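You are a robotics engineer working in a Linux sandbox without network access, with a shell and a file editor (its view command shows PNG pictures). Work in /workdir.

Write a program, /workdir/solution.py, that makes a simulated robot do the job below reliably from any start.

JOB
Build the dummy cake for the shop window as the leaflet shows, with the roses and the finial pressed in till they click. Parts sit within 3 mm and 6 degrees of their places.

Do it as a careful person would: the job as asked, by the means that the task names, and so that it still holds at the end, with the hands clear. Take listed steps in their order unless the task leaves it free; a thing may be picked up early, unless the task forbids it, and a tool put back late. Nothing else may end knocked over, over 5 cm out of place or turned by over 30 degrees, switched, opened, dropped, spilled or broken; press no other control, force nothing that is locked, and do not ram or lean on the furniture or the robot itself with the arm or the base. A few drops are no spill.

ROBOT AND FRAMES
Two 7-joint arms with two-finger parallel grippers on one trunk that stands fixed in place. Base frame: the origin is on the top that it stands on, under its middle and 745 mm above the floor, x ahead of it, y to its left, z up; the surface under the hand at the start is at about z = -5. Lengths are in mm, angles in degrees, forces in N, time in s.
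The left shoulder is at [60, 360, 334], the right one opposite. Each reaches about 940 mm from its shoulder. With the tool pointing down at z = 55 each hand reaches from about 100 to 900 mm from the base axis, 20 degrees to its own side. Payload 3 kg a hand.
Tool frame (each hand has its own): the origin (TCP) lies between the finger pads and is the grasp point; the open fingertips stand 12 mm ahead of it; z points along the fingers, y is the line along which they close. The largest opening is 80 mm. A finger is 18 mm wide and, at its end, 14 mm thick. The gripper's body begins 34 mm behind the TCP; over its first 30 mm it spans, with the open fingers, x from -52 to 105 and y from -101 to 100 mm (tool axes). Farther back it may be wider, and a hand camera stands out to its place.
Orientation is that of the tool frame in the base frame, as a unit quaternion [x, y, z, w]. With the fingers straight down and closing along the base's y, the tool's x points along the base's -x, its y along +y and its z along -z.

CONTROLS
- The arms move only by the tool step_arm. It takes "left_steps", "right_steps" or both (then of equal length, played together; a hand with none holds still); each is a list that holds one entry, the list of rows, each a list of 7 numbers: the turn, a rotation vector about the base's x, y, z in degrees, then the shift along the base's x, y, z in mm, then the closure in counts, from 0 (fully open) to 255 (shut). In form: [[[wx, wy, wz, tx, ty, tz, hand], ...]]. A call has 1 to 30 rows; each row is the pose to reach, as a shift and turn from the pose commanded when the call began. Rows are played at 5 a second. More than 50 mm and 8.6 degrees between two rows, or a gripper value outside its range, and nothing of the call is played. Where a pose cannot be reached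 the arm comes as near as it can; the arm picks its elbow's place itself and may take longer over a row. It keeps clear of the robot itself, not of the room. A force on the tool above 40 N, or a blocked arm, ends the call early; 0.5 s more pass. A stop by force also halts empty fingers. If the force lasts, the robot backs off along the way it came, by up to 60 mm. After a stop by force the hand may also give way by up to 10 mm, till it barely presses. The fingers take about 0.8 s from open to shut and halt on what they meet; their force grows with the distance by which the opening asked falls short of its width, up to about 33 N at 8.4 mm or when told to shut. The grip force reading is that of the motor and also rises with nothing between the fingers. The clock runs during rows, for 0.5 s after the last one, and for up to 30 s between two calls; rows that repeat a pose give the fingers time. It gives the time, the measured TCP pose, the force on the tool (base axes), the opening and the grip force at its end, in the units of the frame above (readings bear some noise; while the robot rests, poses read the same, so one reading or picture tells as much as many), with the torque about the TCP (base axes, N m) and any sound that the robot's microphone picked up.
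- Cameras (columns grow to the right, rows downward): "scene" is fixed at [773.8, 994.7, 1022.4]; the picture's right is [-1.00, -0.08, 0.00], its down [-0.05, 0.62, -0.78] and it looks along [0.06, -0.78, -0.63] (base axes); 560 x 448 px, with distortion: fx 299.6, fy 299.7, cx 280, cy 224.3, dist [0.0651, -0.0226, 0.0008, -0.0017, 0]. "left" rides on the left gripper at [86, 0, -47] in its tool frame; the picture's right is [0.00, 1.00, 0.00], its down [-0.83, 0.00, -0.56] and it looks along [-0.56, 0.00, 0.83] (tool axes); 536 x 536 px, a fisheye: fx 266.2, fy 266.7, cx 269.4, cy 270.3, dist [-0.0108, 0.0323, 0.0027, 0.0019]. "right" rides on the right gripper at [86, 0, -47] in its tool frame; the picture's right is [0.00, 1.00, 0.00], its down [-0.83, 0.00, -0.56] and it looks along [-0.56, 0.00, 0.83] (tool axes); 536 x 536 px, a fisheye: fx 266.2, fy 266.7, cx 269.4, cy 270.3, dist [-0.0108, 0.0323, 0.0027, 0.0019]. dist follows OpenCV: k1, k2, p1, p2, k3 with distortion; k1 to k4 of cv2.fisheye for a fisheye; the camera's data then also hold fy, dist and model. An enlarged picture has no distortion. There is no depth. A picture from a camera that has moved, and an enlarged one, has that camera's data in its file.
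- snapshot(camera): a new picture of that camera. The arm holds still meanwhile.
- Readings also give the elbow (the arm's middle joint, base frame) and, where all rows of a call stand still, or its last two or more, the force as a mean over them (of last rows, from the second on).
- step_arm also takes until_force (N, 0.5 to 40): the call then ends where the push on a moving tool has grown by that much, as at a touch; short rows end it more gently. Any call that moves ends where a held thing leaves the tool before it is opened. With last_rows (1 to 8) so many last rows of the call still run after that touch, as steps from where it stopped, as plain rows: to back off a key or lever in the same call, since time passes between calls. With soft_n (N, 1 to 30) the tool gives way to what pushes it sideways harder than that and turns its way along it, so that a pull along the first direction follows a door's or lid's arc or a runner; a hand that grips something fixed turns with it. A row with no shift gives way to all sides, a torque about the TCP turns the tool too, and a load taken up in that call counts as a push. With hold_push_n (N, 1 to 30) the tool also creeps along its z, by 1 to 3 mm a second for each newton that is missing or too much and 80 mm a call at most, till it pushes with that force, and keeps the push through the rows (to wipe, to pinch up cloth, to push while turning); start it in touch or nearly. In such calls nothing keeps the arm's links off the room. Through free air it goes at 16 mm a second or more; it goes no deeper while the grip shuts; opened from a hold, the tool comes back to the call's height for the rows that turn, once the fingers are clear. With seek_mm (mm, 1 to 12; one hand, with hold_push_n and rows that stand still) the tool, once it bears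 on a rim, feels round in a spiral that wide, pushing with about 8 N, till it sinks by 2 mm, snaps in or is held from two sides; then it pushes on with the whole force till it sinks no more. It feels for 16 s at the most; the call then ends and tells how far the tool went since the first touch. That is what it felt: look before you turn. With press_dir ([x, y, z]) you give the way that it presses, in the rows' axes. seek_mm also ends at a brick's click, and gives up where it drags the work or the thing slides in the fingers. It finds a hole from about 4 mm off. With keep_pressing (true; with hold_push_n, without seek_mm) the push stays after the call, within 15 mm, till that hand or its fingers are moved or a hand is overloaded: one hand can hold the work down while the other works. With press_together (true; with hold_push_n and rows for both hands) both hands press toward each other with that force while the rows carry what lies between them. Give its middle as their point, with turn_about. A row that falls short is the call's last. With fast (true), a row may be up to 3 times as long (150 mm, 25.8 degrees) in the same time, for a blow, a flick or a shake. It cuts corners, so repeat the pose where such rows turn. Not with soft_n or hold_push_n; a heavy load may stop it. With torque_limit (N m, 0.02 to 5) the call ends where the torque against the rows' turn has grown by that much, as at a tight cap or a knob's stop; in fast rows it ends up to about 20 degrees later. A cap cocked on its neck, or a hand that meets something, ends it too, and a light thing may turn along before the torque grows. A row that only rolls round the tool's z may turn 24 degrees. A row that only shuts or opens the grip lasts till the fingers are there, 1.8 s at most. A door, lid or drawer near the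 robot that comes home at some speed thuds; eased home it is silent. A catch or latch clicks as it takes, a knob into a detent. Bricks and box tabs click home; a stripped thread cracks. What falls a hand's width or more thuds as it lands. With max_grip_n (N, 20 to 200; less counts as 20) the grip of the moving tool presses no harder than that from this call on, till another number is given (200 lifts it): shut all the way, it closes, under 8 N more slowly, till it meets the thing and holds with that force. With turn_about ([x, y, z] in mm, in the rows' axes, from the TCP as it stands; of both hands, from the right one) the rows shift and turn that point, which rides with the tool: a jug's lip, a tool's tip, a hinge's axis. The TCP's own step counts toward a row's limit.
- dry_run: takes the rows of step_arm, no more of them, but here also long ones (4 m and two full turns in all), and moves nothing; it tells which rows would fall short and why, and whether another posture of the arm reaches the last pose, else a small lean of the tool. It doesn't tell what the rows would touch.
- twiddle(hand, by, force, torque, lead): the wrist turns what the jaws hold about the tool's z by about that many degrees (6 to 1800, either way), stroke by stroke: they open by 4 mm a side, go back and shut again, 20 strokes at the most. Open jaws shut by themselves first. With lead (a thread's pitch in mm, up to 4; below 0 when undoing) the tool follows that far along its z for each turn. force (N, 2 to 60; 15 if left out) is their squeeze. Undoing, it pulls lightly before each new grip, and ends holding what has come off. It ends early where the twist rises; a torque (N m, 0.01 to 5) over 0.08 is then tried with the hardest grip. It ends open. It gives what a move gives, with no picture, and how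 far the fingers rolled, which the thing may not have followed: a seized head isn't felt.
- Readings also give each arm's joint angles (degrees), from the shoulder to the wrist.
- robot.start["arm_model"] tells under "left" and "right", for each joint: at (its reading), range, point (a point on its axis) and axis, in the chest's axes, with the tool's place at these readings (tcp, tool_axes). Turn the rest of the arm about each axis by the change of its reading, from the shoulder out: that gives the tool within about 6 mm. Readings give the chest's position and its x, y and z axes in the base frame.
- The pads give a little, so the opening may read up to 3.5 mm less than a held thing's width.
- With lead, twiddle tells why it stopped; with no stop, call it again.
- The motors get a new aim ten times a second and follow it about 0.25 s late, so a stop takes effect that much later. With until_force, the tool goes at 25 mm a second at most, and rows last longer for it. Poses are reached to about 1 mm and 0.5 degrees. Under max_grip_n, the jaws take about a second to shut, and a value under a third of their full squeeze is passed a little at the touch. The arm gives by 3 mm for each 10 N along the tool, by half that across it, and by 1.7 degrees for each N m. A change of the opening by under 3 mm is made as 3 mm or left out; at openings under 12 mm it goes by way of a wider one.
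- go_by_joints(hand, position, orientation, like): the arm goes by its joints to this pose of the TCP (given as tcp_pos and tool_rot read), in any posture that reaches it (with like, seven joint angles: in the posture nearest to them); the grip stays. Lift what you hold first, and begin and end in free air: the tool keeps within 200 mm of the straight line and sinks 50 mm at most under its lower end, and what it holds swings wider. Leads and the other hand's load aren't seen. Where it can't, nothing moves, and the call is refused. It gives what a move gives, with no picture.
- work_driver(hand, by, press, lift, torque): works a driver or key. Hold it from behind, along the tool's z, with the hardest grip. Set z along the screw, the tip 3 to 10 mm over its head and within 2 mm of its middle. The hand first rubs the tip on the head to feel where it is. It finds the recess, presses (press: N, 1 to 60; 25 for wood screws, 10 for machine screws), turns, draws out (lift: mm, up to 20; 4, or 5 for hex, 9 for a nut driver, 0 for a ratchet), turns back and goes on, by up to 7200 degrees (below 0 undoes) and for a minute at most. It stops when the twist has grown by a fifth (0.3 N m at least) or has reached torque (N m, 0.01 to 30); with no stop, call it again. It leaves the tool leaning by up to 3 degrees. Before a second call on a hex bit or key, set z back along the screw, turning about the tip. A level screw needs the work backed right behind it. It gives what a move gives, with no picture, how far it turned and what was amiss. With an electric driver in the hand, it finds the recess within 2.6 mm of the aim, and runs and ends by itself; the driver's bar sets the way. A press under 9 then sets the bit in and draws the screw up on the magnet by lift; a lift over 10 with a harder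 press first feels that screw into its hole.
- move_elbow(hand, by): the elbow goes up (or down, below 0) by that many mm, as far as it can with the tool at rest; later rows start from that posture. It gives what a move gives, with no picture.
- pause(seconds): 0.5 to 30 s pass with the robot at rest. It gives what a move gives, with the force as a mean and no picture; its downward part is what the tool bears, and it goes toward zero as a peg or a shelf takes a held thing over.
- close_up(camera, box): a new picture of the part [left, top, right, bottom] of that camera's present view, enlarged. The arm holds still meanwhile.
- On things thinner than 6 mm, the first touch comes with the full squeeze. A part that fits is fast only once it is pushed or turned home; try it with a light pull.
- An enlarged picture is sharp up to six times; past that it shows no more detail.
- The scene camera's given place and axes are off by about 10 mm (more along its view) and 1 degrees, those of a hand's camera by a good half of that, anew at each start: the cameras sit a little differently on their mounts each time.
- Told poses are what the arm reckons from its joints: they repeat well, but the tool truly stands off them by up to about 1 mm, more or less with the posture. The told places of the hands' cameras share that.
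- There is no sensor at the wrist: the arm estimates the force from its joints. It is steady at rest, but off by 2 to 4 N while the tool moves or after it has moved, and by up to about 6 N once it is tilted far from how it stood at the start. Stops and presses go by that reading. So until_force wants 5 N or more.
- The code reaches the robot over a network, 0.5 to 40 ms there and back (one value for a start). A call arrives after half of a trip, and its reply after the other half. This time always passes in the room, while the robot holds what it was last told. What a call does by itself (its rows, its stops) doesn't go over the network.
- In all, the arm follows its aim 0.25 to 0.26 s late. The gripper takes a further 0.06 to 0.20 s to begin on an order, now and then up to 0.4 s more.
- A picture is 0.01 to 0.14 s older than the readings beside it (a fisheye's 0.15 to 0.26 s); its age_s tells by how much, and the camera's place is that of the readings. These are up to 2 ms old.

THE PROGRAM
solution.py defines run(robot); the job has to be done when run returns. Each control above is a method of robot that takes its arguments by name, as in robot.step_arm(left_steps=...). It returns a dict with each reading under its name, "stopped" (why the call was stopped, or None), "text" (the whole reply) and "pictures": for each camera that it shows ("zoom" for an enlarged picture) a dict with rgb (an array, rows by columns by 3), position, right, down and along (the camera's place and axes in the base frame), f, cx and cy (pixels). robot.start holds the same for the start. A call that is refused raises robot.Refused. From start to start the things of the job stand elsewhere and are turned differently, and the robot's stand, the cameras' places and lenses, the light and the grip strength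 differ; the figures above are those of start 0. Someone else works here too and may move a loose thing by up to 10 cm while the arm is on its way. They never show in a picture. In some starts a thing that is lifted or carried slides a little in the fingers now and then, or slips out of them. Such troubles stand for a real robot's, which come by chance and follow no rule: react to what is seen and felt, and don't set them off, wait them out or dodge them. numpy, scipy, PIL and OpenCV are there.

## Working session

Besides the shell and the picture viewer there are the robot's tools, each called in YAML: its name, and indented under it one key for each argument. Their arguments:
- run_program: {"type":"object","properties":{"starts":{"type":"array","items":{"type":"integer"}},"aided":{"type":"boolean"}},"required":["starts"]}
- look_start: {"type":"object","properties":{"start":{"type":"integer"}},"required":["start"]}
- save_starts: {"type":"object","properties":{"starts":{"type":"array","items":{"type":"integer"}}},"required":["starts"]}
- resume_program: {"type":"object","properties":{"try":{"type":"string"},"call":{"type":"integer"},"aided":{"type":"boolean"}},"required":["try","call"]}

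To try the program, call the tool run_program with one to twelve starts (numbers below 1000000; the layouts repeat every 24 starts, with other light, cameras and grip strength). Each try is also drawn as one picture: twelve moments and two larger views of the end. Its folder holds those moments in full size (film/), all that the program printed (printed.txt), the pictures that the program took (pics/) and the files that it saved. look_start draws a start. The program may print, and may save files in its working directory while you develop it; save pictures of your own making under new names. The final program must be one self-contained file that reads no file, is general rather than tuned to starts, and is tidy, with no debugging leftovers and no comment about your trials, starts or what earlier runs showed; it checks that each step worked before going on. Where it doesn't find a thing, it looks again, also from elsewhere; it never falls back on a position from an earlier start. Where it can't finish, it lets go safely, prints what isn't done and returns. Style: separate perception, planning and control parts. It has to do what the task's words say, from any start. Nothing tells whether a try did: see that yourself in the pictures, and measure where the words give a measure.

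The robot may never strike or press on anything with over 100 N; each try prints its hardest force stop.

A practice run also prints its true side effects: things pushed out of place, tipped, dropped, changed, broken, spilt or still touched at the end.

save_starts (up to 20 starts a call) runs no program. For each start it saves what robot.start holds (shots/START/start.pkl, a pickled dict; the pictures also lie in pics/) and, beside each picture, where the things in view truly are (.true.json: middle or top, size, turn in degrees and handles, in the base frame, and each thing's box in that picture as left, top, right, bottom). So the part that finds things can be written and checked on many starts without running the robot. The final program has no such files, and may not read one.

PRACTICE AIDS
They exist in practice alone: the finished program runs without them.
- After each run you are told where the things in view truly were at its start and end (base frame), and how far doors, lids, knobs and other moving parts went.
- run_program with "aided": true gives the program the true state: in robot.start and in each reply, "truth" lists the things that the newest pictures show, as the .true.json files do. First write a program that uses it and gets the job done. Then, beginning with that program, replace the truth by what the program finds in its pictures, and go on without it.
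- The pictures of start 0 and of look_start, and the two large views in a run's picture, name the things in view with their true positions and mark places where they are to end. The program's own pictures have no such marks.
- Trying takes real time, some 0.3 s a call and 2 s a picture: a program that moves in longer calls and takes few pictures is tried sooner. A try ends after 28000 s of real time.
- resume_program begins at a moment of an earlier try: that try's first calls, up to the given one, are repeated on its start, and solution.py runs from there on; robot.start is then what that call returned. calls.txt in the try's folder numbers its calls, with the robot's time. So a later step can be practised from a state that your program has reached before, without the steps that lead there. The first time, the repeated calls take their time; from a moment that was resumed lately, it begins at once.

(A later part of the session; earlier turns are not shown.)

run_program:
  starts: [44,45,46,47,50,51,52,53,56,57]

```text
start 44: the program ran to its end; ended at 1360 s after 715 calls; force stops 0; side effects: none; picture: runs/021_start44/film.png
truly, at the start (base frame, mm): middle cake tier middle [446.0, -271.0, 47.0], turned -37.0 degrees; top cake tier middle [671.0, -314.0, 37.0], turned -77.0 degrees; cake pillar middle [700.0, 284.0, 18.0], turned 44.0 degrees; cake pillar middle [733.0, 325.0, 6.0], turned 161.0 degrees; cake pillar middle [411.0, 331.0, 11.0], turned 109.0 degrees; cake pillar middle [488.0, 353.0, 44.0], turned 84.0 degrees; cake pillar middle [520.0, 462.0, 6.0], turned 142.0 degrees; cake pillar middle [622.0, 454.0, 30.0], turned 172.0 degrees; pink sugar rose middle [441.0, 288.0, 20.0], turned 174.0 degrees; pink sugar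 rose middle [673.0, 190.0, 20.0], turned -63.0 degrees; pink sugar rose middle [717.0, 428.0, 8.0], turned -127.0 degrees; pink sugar rose middle [693.0, 376.0, 20.0], turned 146.0 degrees; pink sugar rose middle [546.0, 201.0, 28.0], turned -6.0 degrees; pink sugar rose middle [412.0, 239.0, 8.0], turned 73.0 degrees; yellow sugar rose middle [414.0, 443.0, 7.0], turned -146.0 degrees; yellow sugar rose middle [453.0, 403.0, 20.0], turned -180.0 degrees
truly, at the end (base frame, mm): middle cake tier middle [529.0, 37.0, 165.0], turned -156.0 degrees; top cake tier middle [528.0, 38.0, 256.0], turned -38.0 degrees; cake pillar middle [547.0, 63.0, 197.0], turned -96.0 degrees; cake pillar middle [541.0, 8.0, 197.0], turned 177.0 degrees; cake pillar middle [550.0, -10.0, 101.0], turned -69.0 degrees; cake pillar middle [477.0, 44.0, 101.0], turned 62.0 degrees; cake pillar middle [497.0, 41.0, 197.0], turned -56.0 degrees; cake pillar middle [560.0, 81.0, 101.0], turned 46.0 degrees; pink sugar rose middle [598.0, -12.0, 85.0], turned -1.0 degrees; pink sugar rose middle [460.0, 89.0, 85.0], turned 62.0 degrees; pink sugar rose middle [538.0, 124.0, 85.0], turned 29.0 degrees; pink sugar rose middle [450.0, 4.0, 85.0], turned -65.0 degrees; pink sugar rose middle [607.0, 73.0, 85.0], turned 155.0 degrees; pink sugar rose middle [519.0, -47.0, 85.0], turned 47.0 degrees; yellow sugar rose middle [580.0, 32.0, 181.0], turned 125.0 degrees; yellow sugar rose middle [498.0, -4.0, 181.0], turned 154.0 degrees
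Trying again: a yellow rose is not where it was.
The cake is built.

start 45: the program ran to its end; ended at 1459 s after 750 calls; force stops 0; side effects: none; picture: runs/021_start45/film.png
truly, at the start (base frame, mm): middle cake tier middle [477.0, -399.0, 49.0], turned 0.0 degrees; top cake tier middle [696.0, -406.0, 40.0], turned 56.0 degrees; cake pillar middle [696.0, 262.0, 7.0], turned -22.0 degrees; cake pillar middle [533.0, 370.0, 31.0], turned -16.0 degrees; cake pillar middle [645.0, 334.0, 19.0], turned -25.0 degrees; cake pillar middle [592.0, 354.0, 31.0], turned -21.0 degrees; cake pillar middle [349.0, 129.0, 12.0], turned -31.0 degrees; cake pillar middle [415.0, 367.0, 31.0], turned 98.0 degrees; pink sugar rose middle [388.0, 96.0, 22.0], turned 179.0 degrees; pink sugar rose middle [507.0, 256.0, 30.0], turned 1.0 degrees; pink sugar rose middle [689.0, -53.0, 8.0], turned -152.0 degrees; pink sugar rose middle [629.0, 273.0, 22.0], turned 151.0 degrees; pink sugar rose middle [509.0, 108.0, 30.0], turned 1.0 degrees; pink sugar rose middle [371.0, 288.0, 11.0], turned 150.0 degrees; yellow sugar rose middle [667.0, 388.0, 8.0], turned 77.0 degrees; yellow sugar rose middle [625.0, 141.0, 22.0], turned -154.0 degrees
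truly, at the end (base frame, mm): middle cake tier middle [512.0, -58.0, 169.0], turned 91.0 degrees; top cake tier middle [512.0, -59.0, 262.0], turned -149.0 degrees; cake pillar middle [481.0, -59.0, 202.0], turned 165.0 degrees; cake pillar middle [538.0, -12.0, 104.0], turned -63.0 degrees; cake pillar middle [528.0, -30.0, 202.0], turned -84.0 degrees; cake pillar middle [459.0, -59.0, 104.0], turned -4.0 degrees; cake pillar middle [529.0, -86.0, 202.0], turned -26.0 degrees; cake pillar middle [540.0, -104.0, 104.0], turned 35.0 degrees; pink sugar rose middle [514.0, -146.0, 88.0], turned 72.0 degrees; pink sugar rose middle [587.0, -13.0, 88.0], turned 115.0 degrees; pink sugar rose middle [436.0, -16.0, 88.0], turned -145.0 degrees; pink sugar rose middle [589.0, -101.0, 88.0], turned 56.0 degrees; pink sugar rose middle [511.0, 29.0, 88.0], turned -135.0 degrees; pink sugar rose middle [438.0, -103.0, 88.0], turned -65.0 degrees; yellow sugar rose middle [565.0, -58.0, 185.0], turned 44.0 degrees; yellow sugar rose middle [486.0, -104.0, 185.0], turned -156.0 degrees
The cake is built.

start 46: the program ran to its end; ended at 1476 s after 755 calls; force stops 0; side effects: none; picture: runs/021_start46/film.png
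truly, at the start (base frame, mm): middle cake tier middle [570.0, -309.0, 49.0], turned 78.0 degrees; top cake tier middle [738.0, -486.0, 40.0], turned -74.0 degrees; cake pillar middle [518.0, 276.0, 47.0], turned -37.0 degrees; cake pillar middle [625.0, 341.0, 12.0], turned 147.0 degrees; cake pillar middle [462.0, 221.0, 32.0], turned -158.0 degrees; cake pillar middle [663.0, 344.0, 32.0], turned -133.0 degrees; cake pillar middle [774.0, 106.0, 32.0], turned 73.0 degrees; cake pillar middle [724.0, 203.0, 21.0], turned -178.0 degrees; pink sugar rose middle [499.0, 332.0, 10.0], turned -153.0 degrees; pink sugar rose middle [571.0, 350.0, 9.0], turned 30.0 degrees; pink sugar rose middle [759.0, 63.0, 22.0], turned -71.0 degrees; pink sugar rose middle [752.0, 158.0, 22.0], turned 130.0 degrees; pink sugar rose middle [484.0, 88.0, 22.0], turned -170.0 degrees; pink sugar rose middle [790.0, 225.0, 15.0], turned 140.0 degrees; yellow sugar rose middle [772.0, 312.0, 14.0], turned -47.0 degrees; yellow sugar rose middle [675.0, 365.0, 14.0], turned 145.0 degrees
truly, at the end (base frame, mm): middle cake tier middle [618.0, -78.0, 168.0], turned -147.0 degrees; top cake tier middle [617.0, -77.0, 259.0], turned -147.0 degrees; cake pillar middle [640.0, -30.0, 104.0], turned 36.0 degrees; cake pillar middle [632.0, -49.0, 200.0], turned 85.0 degrees; cake pillar middle [646.0, -121.0, 104.0], turned -136.0 degrees; cake pillar middle [565.0, -80.0, 104.0], turned -101.0 degrees; cake pillar middle [586.0, -79.0, 200.0], turned -116.0 degrees; cake pillar middle [635.0, -104.0, 200.0], turned 36.0 degrees; pink sugar rose middle [611.0, 9.0, 88.0], turned 15.0 degrees; pink sugar rose middle [689.0, -29.0, 88.0], turned 85.0 degrees; pink sugar rose middle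 [540.0, -39.0, 88.0], turned 63.0 degrees; pink sugar rose middle [623.0, -163.0, 88.0], turned -179.0 degrees; pink sugar rose middle [694.0, -115.0, 88.0], turned 74.0 degrees; pink sugar rose middle [545.0, -125.0, 88.0], turned -146.0 degrees; yellow sugar rose middle [594.0, -124.0, 184.0], turned -107.0 degrees; yellow sugar rose middle [669.0, -75.0, 184.0], turned -83.0 degrees
Trying again: the fingers met something over a pink rose.
The cake is built.

start 47: the program ran to its end; ended at 1300 s after 680 calls; force stops 0; side effects: none; picture: runs/021_start47/film.png
truly, at the start (base frame, mm): middle cake tier middle [483.0, -446.0, 48.0], turned -77.0 degrees; top cake tier middle [682.0, -517.0, 43.0], turned -56.0 degrees; cake pillar middle [711.0, 27.0, 18.0], turned -83.0 degrees; cake pillar middle [567.0, 277.0, 12.0], turned -178.0 degrees; cake pillar middle [437.0, 265.0, 30.0], turned 15.0 degrees; cake pillar middle [446.0, 135.0, 19.0], turned 3.0 degrees; cake pillar middle [620.0, 263.0, 30.0], turned -169.0 degrees; cake pillar middle [517.0, 289.0, 6.0], turned 174.0 degrees; pink sugar rose middle [380.0, 51.0, 7.0], turned 108.0 degrees; pink sugar rose middle [731.0, 270.0, 7.0], turned 106.0 degrees; pink sugar rose middle [744.0, -262.0, 8.0], turned -94.0 degrees; pink sugar rose middle [405.0, 226.0, 13.0], turned 174.0 degrees; pink sugar rose middle [398.0, 31.0, 7.0], turned -121.0 degrees; pink sugar rose middle [743.0, 169.0, 7.0], turned -87.0 degrees; yellow sugar rose middle [732.0, -10.0, 13.0], turned 10.0 degrees; yellow sugar rose middle [704.0, 62.0, 19.0], turned -128.0 degrees
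truly, at the end (base frame, mm): middle cake tier middle [559.0, -150.0, 170.0], turned -150.0 degrees; top cake tier middle [559.0, -151.0, 264.0], turned -30.0 degrees; cake pillar middle [576.0, -121.0, 203.0], turned -46.0 degrees; cake pillar middle [586.0, -196.0, 104.0], turned 144.0 degrees; cake pillar middle [506.0, -149.0, 104.0], turned 95.0 degrees; cake pillar middle [576.0, -178.0, 203.0], turned 44.0 degrees; cake pillar middle [587.0, -103.0, 104.0], turned -149.0 degrees; cake pillar middle [527.0, -149.0, 203.0], turned -27.0 degrees; pink sugar rose middle [561.0, -61.0, 88.0], turned -75.0 degrees; pink sugar rose middle [559.0, -238.0, 88.0], turned 56.0 degrees; pink sugar rose middle [483.0, -193.0, 88.0], turned 5.0 degrees; pink sugar rose middle [636.0, -194.0, 88.0], turned 70.0 degrees; pink sugar rose middle [637.0, -106.0, 88.0], turned 105.0 degrees; pink sugar rose middle [484.0, -105.0, 88.0], turned 56.0 degrees; yellow sugar rose middle [533.0, -196.0, 187.0], turned 60.0 degrees; yellow sugar rose middle [613.0, -150.0, 187.0], turned 70.0 degrees
Trying again: what was taken for a yellow rose may be something else.
The cake is built.

start 50: the program ran to its end; ended at 1447 s after 769 calls; force stops 0; side effects: none; picture: runs/021_start50/film.png
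truly, at the start (base frame, mm): middle cake tier middle [490.0, -162.0, 42.0], turned 117.0 degrees; top cake tier middle [658.0, -313.0, 37.0], turned -144.0 degrees; cake pillar middle [663.0, 109.0, 24.0], turned 88.0 degrees; cake pillar middle [592.0, 315.0, 14.0], turned -178.0 degrees; cake pillar middle [355.0, 473.0, 24.0], turned 61.0 degrees; cake pillar middle [552.0, 491.0, 24.0], turned -156.0 degrees; cake pillar middle [331.0, 349.0, 24.0], turned -31.0 degrees; cake pillar middle [458.0, 427.0, 40.0], turned 97.0 degrees; pink sugar rose middle [713.0, 43.0, 2.0], turned 174.0 degrees; pink sugar rose middle [464.0, 378.0, 23.0], turned 7.0 degrees; pink sugar rose middle [480.0, 484.0, 2.0], turned 44.0 degrees; pink sugar rose middle [281.0, 416.0, 2.0], turned 84.0 degrees; pink sugar rose middle [664.0, 2.0, 15.0], turned 135.0 degrees; pink sugar rose middle [660.0, 388.0, 2.0], turned 57.0 degrees; yellow sugar rose middle [605.0, 244.0, 15.0], turned 61.0 degrees; yellow sugar rose middle [638.0, 160.0, 15.0], turned -173.0 degrees
truly, at the end (base frame, mm): middle cake tier middle [503.0, 64.0, 163.0], turned -143.0 degrees; top cake tier middle [501.0, 63.0, 256.0], turned -143.0 degrees; cake pillar middle [533.0, 22.0, 98.0], turned 82.0 degrees; cake pillar middle [522.0, 38.0, 196.0], turned -117.0 degrees; cake pillar middle [515.0, 94.0, 196.0], turned 6.0 degrees; cake pillar middle [523.0, 113.0, 98.0], turned -102.0 degrees; cake pillar middle [470.0, 60.0, 196.0], turned -6.0 degrees; cake pillar middle [449.0, 59.0, 98.0], turned -176.0 degrees; pink sugar rose middle [421.0, 100.0, 81.0], turned -19.0 degrees; pink sugar rose middle [572.0, 117.0, 81.0], turned 14.0 degrees; pink sugar rose middle [512.0, -22.0, 81.0],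 turned -157.0 degrees; pink sugar rose middle [582.0, 30.0, 81.0], turned -145.0 degrees; pink sugar rose middle [431.0, 13.0, 81.0], turned -4.0 degrees; pink sugar rose middle [491.0, 152.0, 81.0], turned -95.0 degrees; yellow sugar rose middle [471.0, 107.0, 179.0], turned 106.0 degrees; yellow sugar rose middle [555.0, 71.0, 179.0], turned 56.0 degrees
Trying again: what was taken for a pink rose may be something else.
The cake is built.

start 51: the program ran to its end; ended at 1581 s after 649 calls; force stops 0; side effects: dummy rose6 on the floor; picture: runs/021_start51/film.png
truly, at the start (base frame, mm): middle cake tier middle [542.0, -353.0, 46.0], turned -154.0 degrees; top cake tier middle [733.0, -443.0, 37.0], turned 23.0 degrees; cake pillar middle [392.0, 118.0, 5.0], turned -89.0 degrees; cake pillar middle [500.0, 107.0, 44.0], turned 89.0 degrees; cake pillar middle [501.0, 156.0, 44.0], turned 88.0 degrees; cake pillar middle [747.0, -2.0, 11.0], turned -96.0 degrees; cake pillar middle [699.0, 84.0, 18.0], turned -175.0 degrees; cake pillar middle [577.0, 292.0, 29.0], turned 111.0 degrees; pink sugar rose middle [440.0, 325.0, 7.0], turned -3.0 degrees; pink sugar rose middle [423.0, 225.0, 11.0], turned -162.0 degrees; pink sugar rose middle [688.0, 28.0, 18.0], turned -110.0 degrees; pink sugar rose middle [702.0, 269.0, 20.0], turned -50.0 degrees; pink sugar rose middle [411.0, -6.0, 5.0], turned -108.0 degrees; pink sugar rose middle [647.0, 302.0, 6.0], turned -19.0 degrees; yellow sugar rose middle [800.0, 133.0, 4.0], turned 17.0 degrees; yellow sugar rose middle [724.0, 138.0, 18.0], turned -134.0 degrees
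truly, at the end (base frame, mm): 
Trying again: the fingers missed a yellow rose.
Trying again: no yellow rose can be gripped.
Trying again: no yellow rose can be gripped.
Trying again: no yellow rose can be gripped.
Trying again: no yellow rose can be gripped.
Trying again: the fingers missed a yellow rose.
Trying again: no yellow rose can be gripped.
Trying again: no yellow rose can be gripped.
Trying again: no yellow rose can be gripped.
The cake is not finished: no yellow rose can be gripped. Not put on yet: 1 yellow rose, 3 pillar, 1 finial, 1 top tier.

start 52: the program ran to its end; ended at 1644 s after 847 calls; force stops 0; side effects: none; picture: runs/021_start52/film.png
truly, at the start (base frame, mm): middle cake tier middle [468.0, -312.0, 49.0], turned 104.0 degrees; top cake tier middle [651.0, -430.0, 44.0], turned 40.0 degrees; cake pillar middle [715.0, 70.0, 31.0], turned 96.0 degrees; cake pillar middle [433.0, 200.0, 20.0], turned 5.0 degrees; cake pillar middle [720.0, 285.0, 20.0], turned 3.0 degrees; cake pillar middle [732.0, 222.0, 31.0], turned 60.0 degrees; cake pillar middle [653.0, 336.0, 10.0], turned -23.0 degrees; cake pillar middle [403.0, 75.0, 6.0], turned 174.0 degrees; pink sugar rose middle [681.0, -47.0, 22.0], turned 110.0 degrees; pink sugar rose middle [511.0, 339.0, 7.0], turned -99.0 degrees; pink sugar rose middle [676.0, 333.0, 13.0], turned 119.0 degrees; pink sugar rose middle [707.0, 108.0, 21.0], turned -176.0 degrees; pink sugar rose middle [687.0, 217.0, 22.0], turned -134.0 degrees; pink sugar rose middle [558.0, 333.0, 13.0], turned 155.0 degrees; yellow sugar rose middle [429.0, 157.0, 21.0], turned 63.0 degrees; yellow sugar rose middle [761.0, 149.0, 13.0], turned -180.0 degrees
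truly, at the end (base frame, mm): middle cake tier middle [529.0, -87.0, 173.0], turned -155.0 degrees; top cake tier middle [529.0, -86.0, 268.0], turned 84.0 degrees; cake pillar middle [562.0, -43.0, 106.0], turned 117.0 degrees; cake pillar middle [548.0, -59.0, 207.0], turned 49.0 degrees; cake pillar middle [552.0, -137.0, 106.0], turned -51.0 degrees; cake pillar middle [475.0, -81.0, 106.0], turned 72.0 degrees; cake pillar middle [496.0, -84.0, 207.0], turned 107.0 degrees; cake pillar middle [543.0, -117.0, 207.0], turned 92.0 degrees; pink sugar rose middle [538.0, 2.0, 89.0], turned 24.0 degrees; pink sugar rose middle [603.0, -139.0, 89.0], turned 86.0 degrees; pink sugar rose middle [448.0, -124.0, 89.0], turned -87.0 degrees; pink sugar rose middle [611.0, -50.0, 89.0], turned 25.0 degrees; pink sugar rose middle [456.0, -35.0, 89.0], turned 113.0 degrees; pink sugar rose middle [521.0, -176.0, 89.0], turned -25.0 degrees; yellow sugar rose middle [498.0, -131.0, 190.0], turned -66.0 degrees; yellow sugar rose middle [583.0, -92.0, 190.0], turned 52.0 degrees
Trying again: the fingers met something over a pillar.
Trying again: the fingers met something over a pillar.
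The cake is built.

start 53: the program ran to its end; ended at 1448 s after 724 calls; force stops 0; side effects: none; picture: runs/021_start53/film.png
truly, at the start (base frame, mm): middle cake tier middle [484.0, -475.0, 45.0], turned 174.0 degrees; top cake tier middle [664.0, -474.0, 40.0], turned -19.0 degrees; cake pillar middle [419.0, 57.0, 18.0], turned -50.0 degrees; cake pillar middle [742.0, 129.0, 28.0], turned -67.0 degrees; cake pillar middle [421.0, 191.0, 4.0], turned -9.0 degrees; cake pillar middle [636.0, 226.0, 8.0], turned -29.0 degrees; cake pillar middle [423.0, 16.0, 4.0], turned 163.0 degrees; cake pillar middle [734.0, -42.0, 4.0], turned -5.0 degrees; pink sugar rose middle [749.0, 64.0, 6.0], turned 166.0 degrees; pink sugar rose middle [711.0, 66.0, 18.0], turned 0.0 degrees; pink sugar rose middle [726.0, -147.0, 10.0], turned 77.0 degrees; pink sugar rose middle [797.0, 6.0, 6.0], turned -153.0 degrees; pink sugar rose middle [560.0, 227.0, 10.0], turned -33.0 degrees; pink sugar rose middle [575.0, 77.0, 26.0], turned -5.0 degrees; yellow sugar rose middle [462.0, 115.0, 19.0], turned -51.0 degrees; yellow sugar rose middle [747.0, -97.0, 5.0], turned 13.0 degrees
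truly, at the end (base frame, mm): middle cake tier middle [551.0, -186.0, 165.0], turned -36.0 degrees; top cake tier middle [551.0, -185.0, 257.0], turned -36.0 degrees; cake pillar middle [573.0, -233.0, 100.0], turned -97.0 degrees; cake pillar middle [499.0, -180.0, 100.0], turned -39.0 degrees; cake pillar middle [519.0, -182.0, 198.0], turned 154.0 degrees; cake pillar middle [582.0, -142.0, 100.0], turned -165.0 degrees; cake pillar middle [564.0, -215.0, 198.0], turned 77.0 degrees; cake pillar middle [570.0, -160.0, 198.0], turned -155.0 degrees; pink sugar rose middle [472.0, -221.0, 84.0], turned 165.0 degrees; pink sugar rose middle [559.0, -99.0, 84.0], turned 14.0 degrees; pink sugar rose middle [622.0, -236.0, 84.0], turned -174.0 degrees; pink sugar rose middle [480.0, -135.0, 84.0], turned 52.0 degrees; pink sugar rose middle [543.0, -272.0, 84.0], turned -125.0 degrees; pink sugar rose middle [630.0, -149.0, 84.0], turned 114.0 degrees; yellow sugar rose middle [529.0, -138.0, 181.0], turned 124.0 degrees; yellow sugar rose middle [603.0, -191.0, 181.0], turned 105.0 degrees
The cake is built.

start 56: the program ran to its end; ended at 1597 s after 825 calls; force stops 0; side effects: none; picture: runs/021_start56/film.png
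truly, at the start (base frame, mm): middle cake tier middle [477.0, -334.0, 46.0], turned 113.0 degrees; top cake tier middle [597.0, -527.0, 37.0], turned 124.0 degrees; cake pillar middle [615.0, 270.0, 17.0], turned -10.0 degrees; cake pillar middle [332.0, 128.0, 4.0], turned 17.0 degrees; cake pillar middle [344.0, 44.0, 4.0], turned -175.0 degrees; cake pillar middle [638.0, 67.0, 17.0], turned -21.0 degrees; cake pillar middle [546.0, 315.0, 8.0], turned 162.0 degrees; cake pillar middle [621.0, 111.0, 17.0], turned 177.0 degrees; pink sugar rose middle [430.0, 299.0, 11.0], turned 160.0 degrees; pink sugar rose middle [570.0, 313.0, 6.0], turned 159.0 degrees; pink sugar rose middle [573.0, 111.0, 27.0], turned 3.0 degrees; pink sugar rose middle [709.0, 200.0, 6.0], turned 146.0 degrees; pink sugar rose middle [674.0, -54.0, 11.0], turned -16.0 degrees; pink sugar rose middle [353.0, 191.0, 8.0], turned -149.0 degrees; yellow sugar rose middle [688.0, 176.0, 6.0], turned 22.0 degrees; yellow sugar rose middle [342.0, 307.0, 6.0], turned -167.0 degrees
truly, at the end (base frame, mm): middle cake tier middle [504.0, -110.0, 167.0], turned -27.0 degrees; top cake tier middle [504.0, -109.0, 260.0], turned -146.0 degrees; cake pillar middle [533.0, -154.0, 102.0], turned -62.0 degrees; cake pillar middle [528.0, -61.0, 102.0], turned 134.0 degrees; cake pillar middle [522.0, -137.0, 200.0], turned 115.0 degrees; cake pillar middle [472.0, -112.0, 200.0], turned 5.0 degrees; cake pillar middle [450.0, -112.0, 102.0], turned 18.0 degrees; cake pillar middle [519.0, -81.0, 200.0], turned -24.0 degrees; pink sugar rose middle [430.0, -157.0, 85.0], turned -17.0 degrees; pink sugar rose middle [581.0, -149.0, 85.0], turned 166.0 degrees; pink sugar rose middle [577.0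, -61.0, 85.0], turned -126.0 degrees; pink sugar rose middle [499.0, -22.0, 85.0], turned 106.0 degrees; pink sugar rose middle [508.0, -197.0, 85.0], turned 85.0 degrees; pink sugar rose middle [425.0, -69.0, 85.0], turned 65.0 degrees; yellow sugar rose middle [557.0, -107.0, 183.0], turned -143.0 degrees; yellow sugar rose middle [475.0, -66.0, 183.0], turned -144.0 degrees
The cake is built.

start 57: the program ran to its end; ended at 1777 s after 882 calls; force stops 0; side effects: none; picture: runs/021_start57/film.png
truly, at the start (base frame, mm): middle cake tier middle [398.0, -350.0, 44.0], turned 79.0 degrees; top cake tier middle [629.0, -417.0, 39.0], turned -164.0 degrees; cake pillar middle [644.0, 183.0, 15.0], turned -13.0 degrees; cake pillar middle [260.0, 266.0, 2.0], turned 178.0 degrees; cake pillar middle [635.0, 79.0, 15.0], turned -39.0 degrees; cake pillar middle [511.0, 371.0, 6.0], turned -174.0 degrees; cake pillar middle [350.0, 161.0, 2.0], turned -175.0 degrees; cake pillar middle [720.0, 295.0, 2.0], turned 173.0 degrees; pink sugar rose middle [603.0, 360.0, 8.0], turned 15.0 degrees; pink sugar rose middle [403.0, 309.0, 17.0], turned 23.0 degrees; pink sugar rose middle [396.0, 206.0, 17.0], turned -24.0 degrees; pink sugar rose middle [600.0, 257.0, 25.0], turned -3.0 degrees; pink sugar rose middle [712.0, 253.0, 3.0], turned -101.0 degrees; pink sugar rose middle [390.0, 360.0, 3.0], turned 151.0 degrees; yellow sugar rose middle [658.0, 252.0, 17.0], turned -26.0 degrees; yellow sugar rose middle [640.0, 370.0, 3.0], turned 159.0 degrees
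truly, at the end (base frame, mm): middle cake tier middle [502.0, -61.0, 168.0], turned -152.0 degrees; top cake tier middle [502.0, -62.0, 263.0], turned -152.0 degrees; cake pillar middle [520.0, -33.0, 202.0], turned 27.0 degrees; cake pillar middle [518.0, -91.0, 202.0], turned 175.0 degrees; cake pillar middle [528.0, -110.0, 101.0], turned -103.0 degrees; cake pillar middle [449.0, -59.0, 101.0], turned -44.0 degrees; cake pillar middle [469.0, -60.0, 202.0], turned 151.0 degrees; cake pillar middle [533.0, -15.0, 101.0], turned 105.0 degrees; pink sugar rose middle [499.0, -151.0, 84.0], turned -156.0 degrees; pink sugar rose middle [423.0, -103.0, 84.0], turned -32.0 degrees; pink sugar rose middle [578.0, -110.0, 84.0], turned 64.0 degrees; pink sugar rose middle [582.0, -21.0, 84.0], turned 14.0 degrees; pink sugar rose middle [427.0, -13.0, 84.0], turned -57.0 degrees; pink sugar rose middle [507.0, 28.0, 84.0], turned 43.0 degrees; yellow sugar rose middle [477.0, -13.0, 185.0], turned 116.0 degrees; yellow sugar rose middle [556.0, -64.0, 185.0], turned 64.0 degrees
Trying again: the fingers missed a pillar.
Trying again: the pillar slipped out of the fingers.
The cake is built.
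```

```bash
cd /workdir; ls runs | grep 021; ls runs/021_start51; cat runs/021_start51/printed.txt; ls runs/021_start51/pics | head -100
```

```text
021_start44
021_start45
021_start46
021_start47
021_start50
021_start51
021_start52
021_start53
021_start56
021_start57
calls.txt
film
film.png
pics
printed.txt
solution.py
Trying again: the fingers missed a yellow rose.
Trying again: no yellow rose can be gripped.
Trying again: no yellow rose can be gripped.
Trying again: no yellow rose can be gripped.
Trying again: no yellow rose can be gripped.
Trying again: the fingers missed a yellow rose.
Trying again: no yellow rose can be gripped.
Trying again: no yellow rose can be gripped.
Trying again: no yellow rose can be gripped.
The cake is not finished: no yellow rose can be gripped. Not put on yet: 1 yellow rose, 3 pillar, 1 finial, 1 top tier.
000_left.json
000_left.png
000_right.json
000_right.png
000_scene.json
000_scene.png
001_left.json
001_left.png
002_right.json
002_right.png
010_right.json
010_right.png
012_right.json
012_right.png
013_zoom.json
013_zoom.png
014_zoom.json
014_zoom.png
015_zoom.json
015_zoom.png
016_zoom.json
016_zoom.png
017_zoom.json
017_zoom.png
019_right.json
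019_right.png
020_zoom.json
020_zoom.png
022_zoom.json
022_zoom.png
023_zoom.json
023_zoom.png
024_zoom.json
024_zoom.png
025_zoom.json
025_zoom.png
027_zoom.json
027_zoom.png
030_zoom.json
030_zoom.png
032_zoom.json
032_zoom.png
035_zoom.json
035_zoom.png
040_left.json
040_left.png
041_zoom.json
041_zoom.png
042_zoom.json
042_zoom.png
043_zoom.json
043_zoom.png
044_zoom.json
044_zoom.png
045_zoom.json
045_zoom.png
049_left.json
049_left.png
050_zoom.json
050_zoom.png
051_zoom.json
051_zoom.png
052_zoom.json
052_zoom.png
053_zoom.json
053_zoom.png
054_zoom.json
054_zoom.png
056_zoom.json
056_zoom.png
059_zoom.json
059_zoom.png
062_zoom.json
062_zoom.png
065_zoom.json
065_zoom.png
072_zoom.json
072_zoom.png
079_zoom.json
079_zoom.png
087_zoom.json
087_zoom.png
088_zoom.json
088_zoom.png
089_zoom.json
089_zoom.png
091_zoom.json
091_zoom.png
092_zoom.json
092_zoom.png
093_zoom.json
093_zoom.png
110_zoom.json
110_zoom.png
117_zoom.json
117_zoom.png
125_zoom.json
125_zoom.png
126_zoom.json
126_zoom.png
```

```bash
cd /workdir; cat src/j_builder.py
```

```text
# ======================================================================================
# Control: fetching parts
# ======================================================================================

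class Fetcher(Crew):
    def __init__(self, robot):
        super().__init__(robot)
        self.doubts = []        # points near which loose parts may have moved

    def empty_hands(self):
        for arm in self.arms:
            if arm.held and arm.is_shut:
                self.doubts.append(arm.pose[:3, 3])
                arm.held = None
            arm.back_out()
            if arm.held:
                self.lay_down(arm, {})

    def tidy_up(self):
        """Empties the hands, looks where things may have moved, and parks the arms."""
        self.empty_hands()
        while self.doubts:
            point = self.doubts.pop()
            self.doubts = [other for other in self.doubts if norm((other - point)[:2]) > 40]
            with suppress(Setback):
                self.look_round(point)
            self.search(point)
        for arm in self.arms:
            self.park(arm)

    def fetch(self, place):
        """Gets a part into a hand such that the hand can put it in its place. Gives that move."""
        planner, shape, foot = self.planner, place.part.shape, place.part.foot
        lean_costs = {arm: planner.lean_costs(arm, shape, foot) for arm in self.arms}
        for _ in range(6):
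            parts = [part for part in self.scene.loose if part.shape is shape]
            part, move = planner.pick(parts, lean_costs)
            if move is None or move.cost > planner.RISKY:
                part, move = planner.clearing(parts, lean_costs, move.cost - 1 if move else np.inf) or (part, move)
            if move is None:
                self.doubts.append(parts[self.attempt % len(parts)].centre if parts else foot)
                raise Setback(f"no {shape.name} can be " + ("gripped" if parts else "found"))
            arm, wanted = move.arm, part.shape is shape
            self.doubts.append(part.centre)
            self.take(*self.approach(part, move, lean_costs[arm] if wanted else {}))
            self.doubts.pop()
            if wanted:
                yaws = (place.yaw - self.hole_heading(arm) + np.array([0, 120, 240]) if shape.is_tier
                        else range(0, 360, 10))
                setting = planner.setting(arm, arm.held, foot, yaws)
                if setting:
                    return setting
            self.lay_down(arm, lean_costs[arm])
            self.tidy_up()
        raise Setback(f"no grip on a {shape.name} suits its place")

    def approach(self, part, move, lean_costs):
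        """Goes over a loose part and suits the grip to how it lies now. Gives both."""
        arm, name = move.arm, part.shape.name
        arm.aim_fingers(80)
        self.go(move.raised(HOVER))
        for _ in range(3):
            view, planned = arm.close_view(part.centre, part.shape.radius + 55), move.tool
            old = part
            part = needed(self.scene.refit(part, [view]), f"a {name} is not where it was")
            keep('hover', old, part, arm.pose, [view])
            if part.merit < 0.95 - 0.06 * self.attempt:
                raise Setback(f"what was taken for a {name} may be something else")
            move = needed(self.planner.grip(arm, part, lean_costs, like=planned), f"a {name} cannot be gripped")
            note('take', name, self.scene.kit.local(part.centre).round(), 'cost', round(move.cost, 1), lean_of(move, part), part.centre - old.centre, angle_between(old.axis, part.axis).round(), round(part.merit, 2), unlikeness(move.tool, planned).round())
            if unlikeness(move.tool, planned) > 4:
                self.go(move.raised(HOVER))
            if unlikeness(move.tool, planned) < 25:
                break
        return part, move

    def take(self, part, move):
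        """Picks up a loose part and sees how it lies in the hand."""
        arm, name = move.arm, part.shape.name
        self.planner.failed_grips.append(move.tool)
        arm.aim_fingers(move.width)
        arm.line(shifted(move.tool, HOVER * Z), settle=3)
        arm.dive(shifted(move.tool, 35 * Z))
        if arm.feel(move.tool, 8, within=18, step=2.5) > 3:
            raise Setback(f"the fingers met something over a {name}")
        arm.fingers(0)
        if arm.is_shut:
            raise Setback(f"the fingers missed a {name}")
        self.scene.loose.remove(part)
        arm.held = part.carried(inverse(arm.pose))
        arm.back_out()
        self.see_held(arm)
        self.planner.failed_grips.pop()

    @staticmethod
    def see_held(arm):
        """Measures how a hand holds its part. Gives the picture."""
        expected = arm.held.carried(arm.pose)
        view = arm.close_view(expected.centre, max(expected.shape.length / 2, expected.shape.radius) + 15)
        seen, share = fit_held(expected, arm.pose, view)
        note('held', round(share, 2), 'moved', seen.foot - expected.foot, angle_between(seen.axis, expected.axis).round(1), 'w', arm.width)
        keep('held', expected, seen, arm.pose, [view])
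        if share < 0.45:
            raise Setback(f"it is not plain how the {seen.shape.name} lies in the fingers")
        arm.held = seen.carried(inverse(arm.pose))
        return view

    def lay_down(self, arm, lean_costs):
        """Lays the held part on a free spot."""
        self.park(arm.other)
        move = needed(self.planner.laying(arm, arm.held, lean_costs), "there is no room to lay a part down")
        self.go(move.raised(HOVER), settle=0)
        arm.dive(shifted(move.tool, 15 * Z))
        arm.feel(shifted(move.tool, -1.5 * Z), 6, within=6, step=2)
        part, arm.held = arm.held.carried(arm.pose), None
        note('laid', self.scene.kit.local(part.centre).round(), part.axis, (arm.pose - move.tool)[2, 3].round(1))
        self.scene.loose.append(part)
        self.doubts.append(part.centre)
        arm.fingers(move.width)
        arm.back_out()

    def hole_heading(self, arm):
        """Finds the holes in the underside of a held tier. Gives the heading of one of them
        when the tier is swung upright from the tool's frame."""
        if arm.held.shape.name == "middle tier":        # its gold sockets lie in line with them
            view = self.see_held(arm)
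            frame = top_face(arm.held.carried(arm.pose), view)
        else:
            self.go(self.planner.showing(arm))
            self.go(self.planner.lookout(arm.other, carry(arm.pose, arm.held.foot)[None], from_below=True))
            self.see_held(arm)
            arm.other.open_wide()
            view = arm.other.close_view(carry(arm.pose, arm.held.centre), 70)
            frame = underside(cross_check(arm.held.carried(arm.pose), arm.eye, view), view)
            self.park(arm.other)
        frame = needed(frame, "the tier's holes do not show")
        return heading(swing(arm.held.axis, Z) @ arm.pose[:3, :3].T @ -frame[:3, 0])


# ======================================================================================
# Control: building the cake
# ======================================================================================

class Builder(Fetcher):
    TRIES = 10      # for each step of the leaflet

    def build(self):
        self.insist(self.set_up)
        self.doubts += [part.centre for part in self.scene.loose if part.merit < 1]
        self.insist(self.search, self.scene.kit.at(RACK[1]))
        for place in self.places():
            self.insist(self.complete, place)

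    def places(self):
        """The leaflet's steps, in its order."""
        kit, built = self.scene.kit, self.scene.built
        yield from socket_places(kit, "pink rose", kit.frame, PINK_SOCKETS)
        yield from socket_places(kit, "pillar", kit.frame, GOLD_SOCKETS)
        yield tier_place(kit, "middle tier", built[-3:])
        face = self.insist(self.survey_face, built[-1])
        yield from socket_places(kit, "yellow rose", face, YELLOW_SOCKETS)
        yield from socket_places(kit, "pillar", face, UPPER_GOLD_SOCKETS)
        yield tier_place(kit, "top tier", built[-3:])
        yield finial_place(kit, built[-1])

    def insist(self, step, *arguments):
        """Tries a step, each time with empty hands and an up-to-date scene, till it works."""
        for self.attempt in range(self.TRIES):
            try:
                self.tidy_up()
                return step(*arguments)
            except TROUBLES as trouble:
                note('SETBACK', trouble); dump(self)
                if self.attempt == self.TRIES - 1:
                    raise
                print(f"Trying again: {trouble}.")

    def survey_face(self, tier):
        """The frame of the built middle tier's sockets."""
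        arm, face = self.arms[1 - self.attempt % 2], tier.at(tier.shape.seat)
        self.go(self.planner.lookout(arm, face[None] + 30 * Z, from_above=True))
        arm.open_wide()
        view = arm.close_view(face, tier.shape.radius + 10)
        return needed(top_face(tier, view), "the upper sockets do not show")

    def complete(self, place):
        """Does one step of the leaflet and makes sure of it, by the click or by a look."""
        if place.part not in self.scene.built:
            move = self.fetch(place)
            if self.put(place, move):
                return
            if not place.clicks and self.is_home(self.see_placed(move.arm.other, place), place):
                return
            self.reclaim(move, place)
        self.mend(place)

    def watch(self, arm, place):
        """Takes an arm to where its camera has a part's place in view."""
        arm.aim_fingers(80)
        self.go(self.planner.lookout(arm, place.part.foot + (place.entry + np.c_[[0, 8, 16]]) * Z))

    def locate_held(self, arm, place):
        """Where a held part is, by both cameras. Each measures from the marks next to the
        part's place, which takes the arms' own errors out."""
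        self.see_held(arm)
        goal, mark, held = place.part, place.marks[0], arm.held.carried(arm.pose)
        cake = [self.scene.kit.bottom_tier] + self.scene.built
        if not goal.shape.is_tier:
            view = arm.close_view(mark.centre, mark.shape.radius + 12)
            held = held.carried(pose(position=-displacement(view, place.marks, cake + [held])))
            keep('mark', mark, mark.carried(pose(position=arm.held.carried(arm.pose).foot - held.foot)), arm.pose, [view])
        view = arm.other.close_view(goal.foot + place.entry * Z, goal.shape.radius + 30)
        view.told = shifted(view.told, -displacement(view, place.marks, cake + [held]))
        seen = cross_check(held, arm.eye, view, cake)
        note('cross', 'own', held.foot - arm.held.carried(arm.pose).foot, 'moved', seen.foot - held.foot, 'off', seen.foot - goal.foot, seen.axis[:2])
        keep('cross', held, seen, arm.pose, [view])
        return seen

    def line_up(self, arm, place, aside):
        """Brings a held part just over its place, by both cameras, or that much aside along the
        line of sight. Gives the pose to command for the part to be home."""
        goal = place.part
        foot = goal.foot + aside * unit((arm.other.eye - goal.foot) * [1, 1, 0])
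        for _ in range(4):
            seen = self.locate_held(arm, place)
            rotation = swing(seen.axis, goal.axis)
            home = pose(rotation, foot - rotation @ seen.foot) @ arm.pose
            if self.planner.gap(self.planner.hand_balls(home[None], arm.width))[0] < -3:
                raise Setback(f"the {goal.shape.name} has slid in the fingers")
            aimed = seen.carried(arm.aim @ inverse(arm.pose))
            arm.line(shifted(home, (place.entry + 5) * Z), step=4, settle=1)
            if norm((aimed.foot - foot)[:2]) < 2 and angle_between(aimed.axis, goal.axis) < 2.5:
                break
        return shifted(home, (carry(arm.aim, arm.held.foot) - carry(arm.pose, arm.held.foot)) * [1, 1, 0])

    def put(self, place, move):
        """Puts a held part in its place and lets go of it. Tells whether it clicked."""
        arm = move.arm
        self.go(move.raised(RETREAT), settle=0)
        arm.dive(shifted(move.tool, (place.entry + 10) * Z))
        self.watch(arm.other, place)
        clicks = self.link.clicks
        for aside in 0, 1.6, -1.6, 0:
            home = self.line_up(arm, place, aside)
            arm.line(shifted(home, (place.entry + 3) * Z))
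            note('aimed', (arm.pose - home)[:2, 3])
            short = arm.feel(shifted(home, -3 * Z), 6, within=place.entry + 7) - 3
            note('short by', (arm.pose - home)[:3, 3], 'tilt', angle_between(home[:3, 2], -Z).round(), 'MISS' * bool(short >= 0.4 * place.entry))
            if short < 0.4 * place.entry:
                break
            arm.line(shifted(home, (place.entry + 10) * Z), step=4, settle=1)
        else:
            raise Setback(f"the {place.part.shape.name} does not go in")
        if place.clicks and self.link.clicks == clicks:
            arm.press(30)
        if place.part.shape.name == "finial":
            self.centre_stack(arm)
        arm.held = None
        self.scene.built.append(place.part)
        arm.fingers(move.width)
        arm.back_out()
        return place.clicks and self.link.clicks > clicks

    def centre_stack(self, arm):
        """The pillars' pins have play, so the top tier is eased onto the cake's axis by the finial."""
        with suppress(*TROUBLES):
            self.see_held(arm)
            for _ in range(2):
                shift = (self.scene.kit.centre - carry(arm.pose, arm.held.foot)) * [1, 1, 0]
                if 0.8 < norm(shift) < 5:
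                    arm.line(shifted(arm.aim, shift), step=2, settle=2)

    @staticmethod
    def see_placed(arm, place):
        """A part as it stands in or near its place, or None if it does not show there."""
        goal = place.part
        view = arm.close_view(goal.centre, goal.shape.radius + 35)
        seen, share = fit_placed(goal, view)
        note('placed', goal.shape.name, round(share, 2), seen.foot - goal.foot, seen.axis[:2])
        keep('placed', goal, seen, arm.pose, [view])
        return seen if share > (0.42 if goal.shape.is_rose else 0.6) else None

    @staticmethod
    def is_home(seen, place):
        return seen and norm(seen.foot - place.part.foot) < 3 and angle_between(seen.axis, Z) < 5

    def reclaim(self, move, place):
        """Takes a part back into the grip if it has come away clinging to a finger."""
        arm = move.arm
        self.go(move.raised(RETREAT + 30))
        arm.fingers(0)
        if not arm.is_shut:
            self.scene.built.remove(place.part)
            arm.held = place.part.carried(inverse(move.tool))
            raise Setback(f"the {place.part.shape.name} clung to a finger")

    def mend(self, place):
        """Looks again at a part that may not be home, and presses it down if it is there."""
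        name, seen = place.part.shape.name, None
        for arm in self.arms:
            self.park(arm.other)
            self.watch(arm, place)
            seen = self.see_placed(arm, place) or seen
            if not place.clicks and self.is_home(seen, place):
                return
        if seen is None or angle_between(seen.axis, Z) > 15:
            self.scene.built.remove(place.part)
            self.doubts.append(place.part.centre)
            raise Setback(f"the {name} has not stayed in its place")
        if not self.press_from_above(seen, 30 if place.clicks else 8):
            raise Setback(f"the {name} is not home")

    def press_from_above(self, part, force):
        """Presses a part down with the shut fingers. Tells whether it clicked."""
        self.tidy_up()
        move = needed(self.planner.pressing(self.arms, part), "there is no room to press")
        arm, clicks = move.arm, self.link.clicks
        arm.aim_fingers(0)
        self.go(move.raised(RETREAT), settle=0)
        arm.dive(shifted(move.tool, 10 * Z))
        if arm.feel(shifted(move.tool, -12 * Z), 6, within=16) > 2:
            arm.press(force)
        arm.back_out()
        return self.link.clicks > clicks

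    def withdraw(self):
        """Lays down whatever is held and takes the open hands out of the way."""
        for _ in range(3):
            with suppress(*TROUBLES):
                self.empty_hands()
        for arm in self.arms * 2:
            if not arm.held:
                with suppress(*TROUBLES):
                    self.park(arm)
                    arm.open_wide()

    def left_to_do(self):
        built = [part.shape.name for part in self.scene.built] if self.scene else []
        return ", ".join(f"{count - built.count(name)} {name}" for name, count in COUNTS.items()
                         if built.count(name) < count)


def run(robot):
    builder = Builder(robot)
    try:
        builder.build()
        print("The cake is built.")
    except TROUBLES as trouble:
        print(f"The cake is not finished: {trouble}. Not put on yet: {builder.left_to_do() or 'nothing'}.")
    finally:
        builder.withdraw()
```

```bash
cd /workdir; wc -l runs/021_start51/calls.txt; head -5 runs/021_start51/calls.txt | cut -c1-300; grep -n "snap" runs/021_start51/calls.txt | cut -c1-200
```

```text
649 runs/021_start51/calls.txt
1 0.0 s snapshot
2 0.1 s snapshot
3 2.4 s step_arm
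4 5.1 s step_arm
5 6.2 s go_by_joints
1:1 0.0 s snapshot
2:2 0.1 s snapshot
8:8 10.8 s snapshot
10:10 13.5 s snapshot
17:17 15.7 s snapshot
34:34 38.1 s snapshot
42:42 41.5 s snapshot
```

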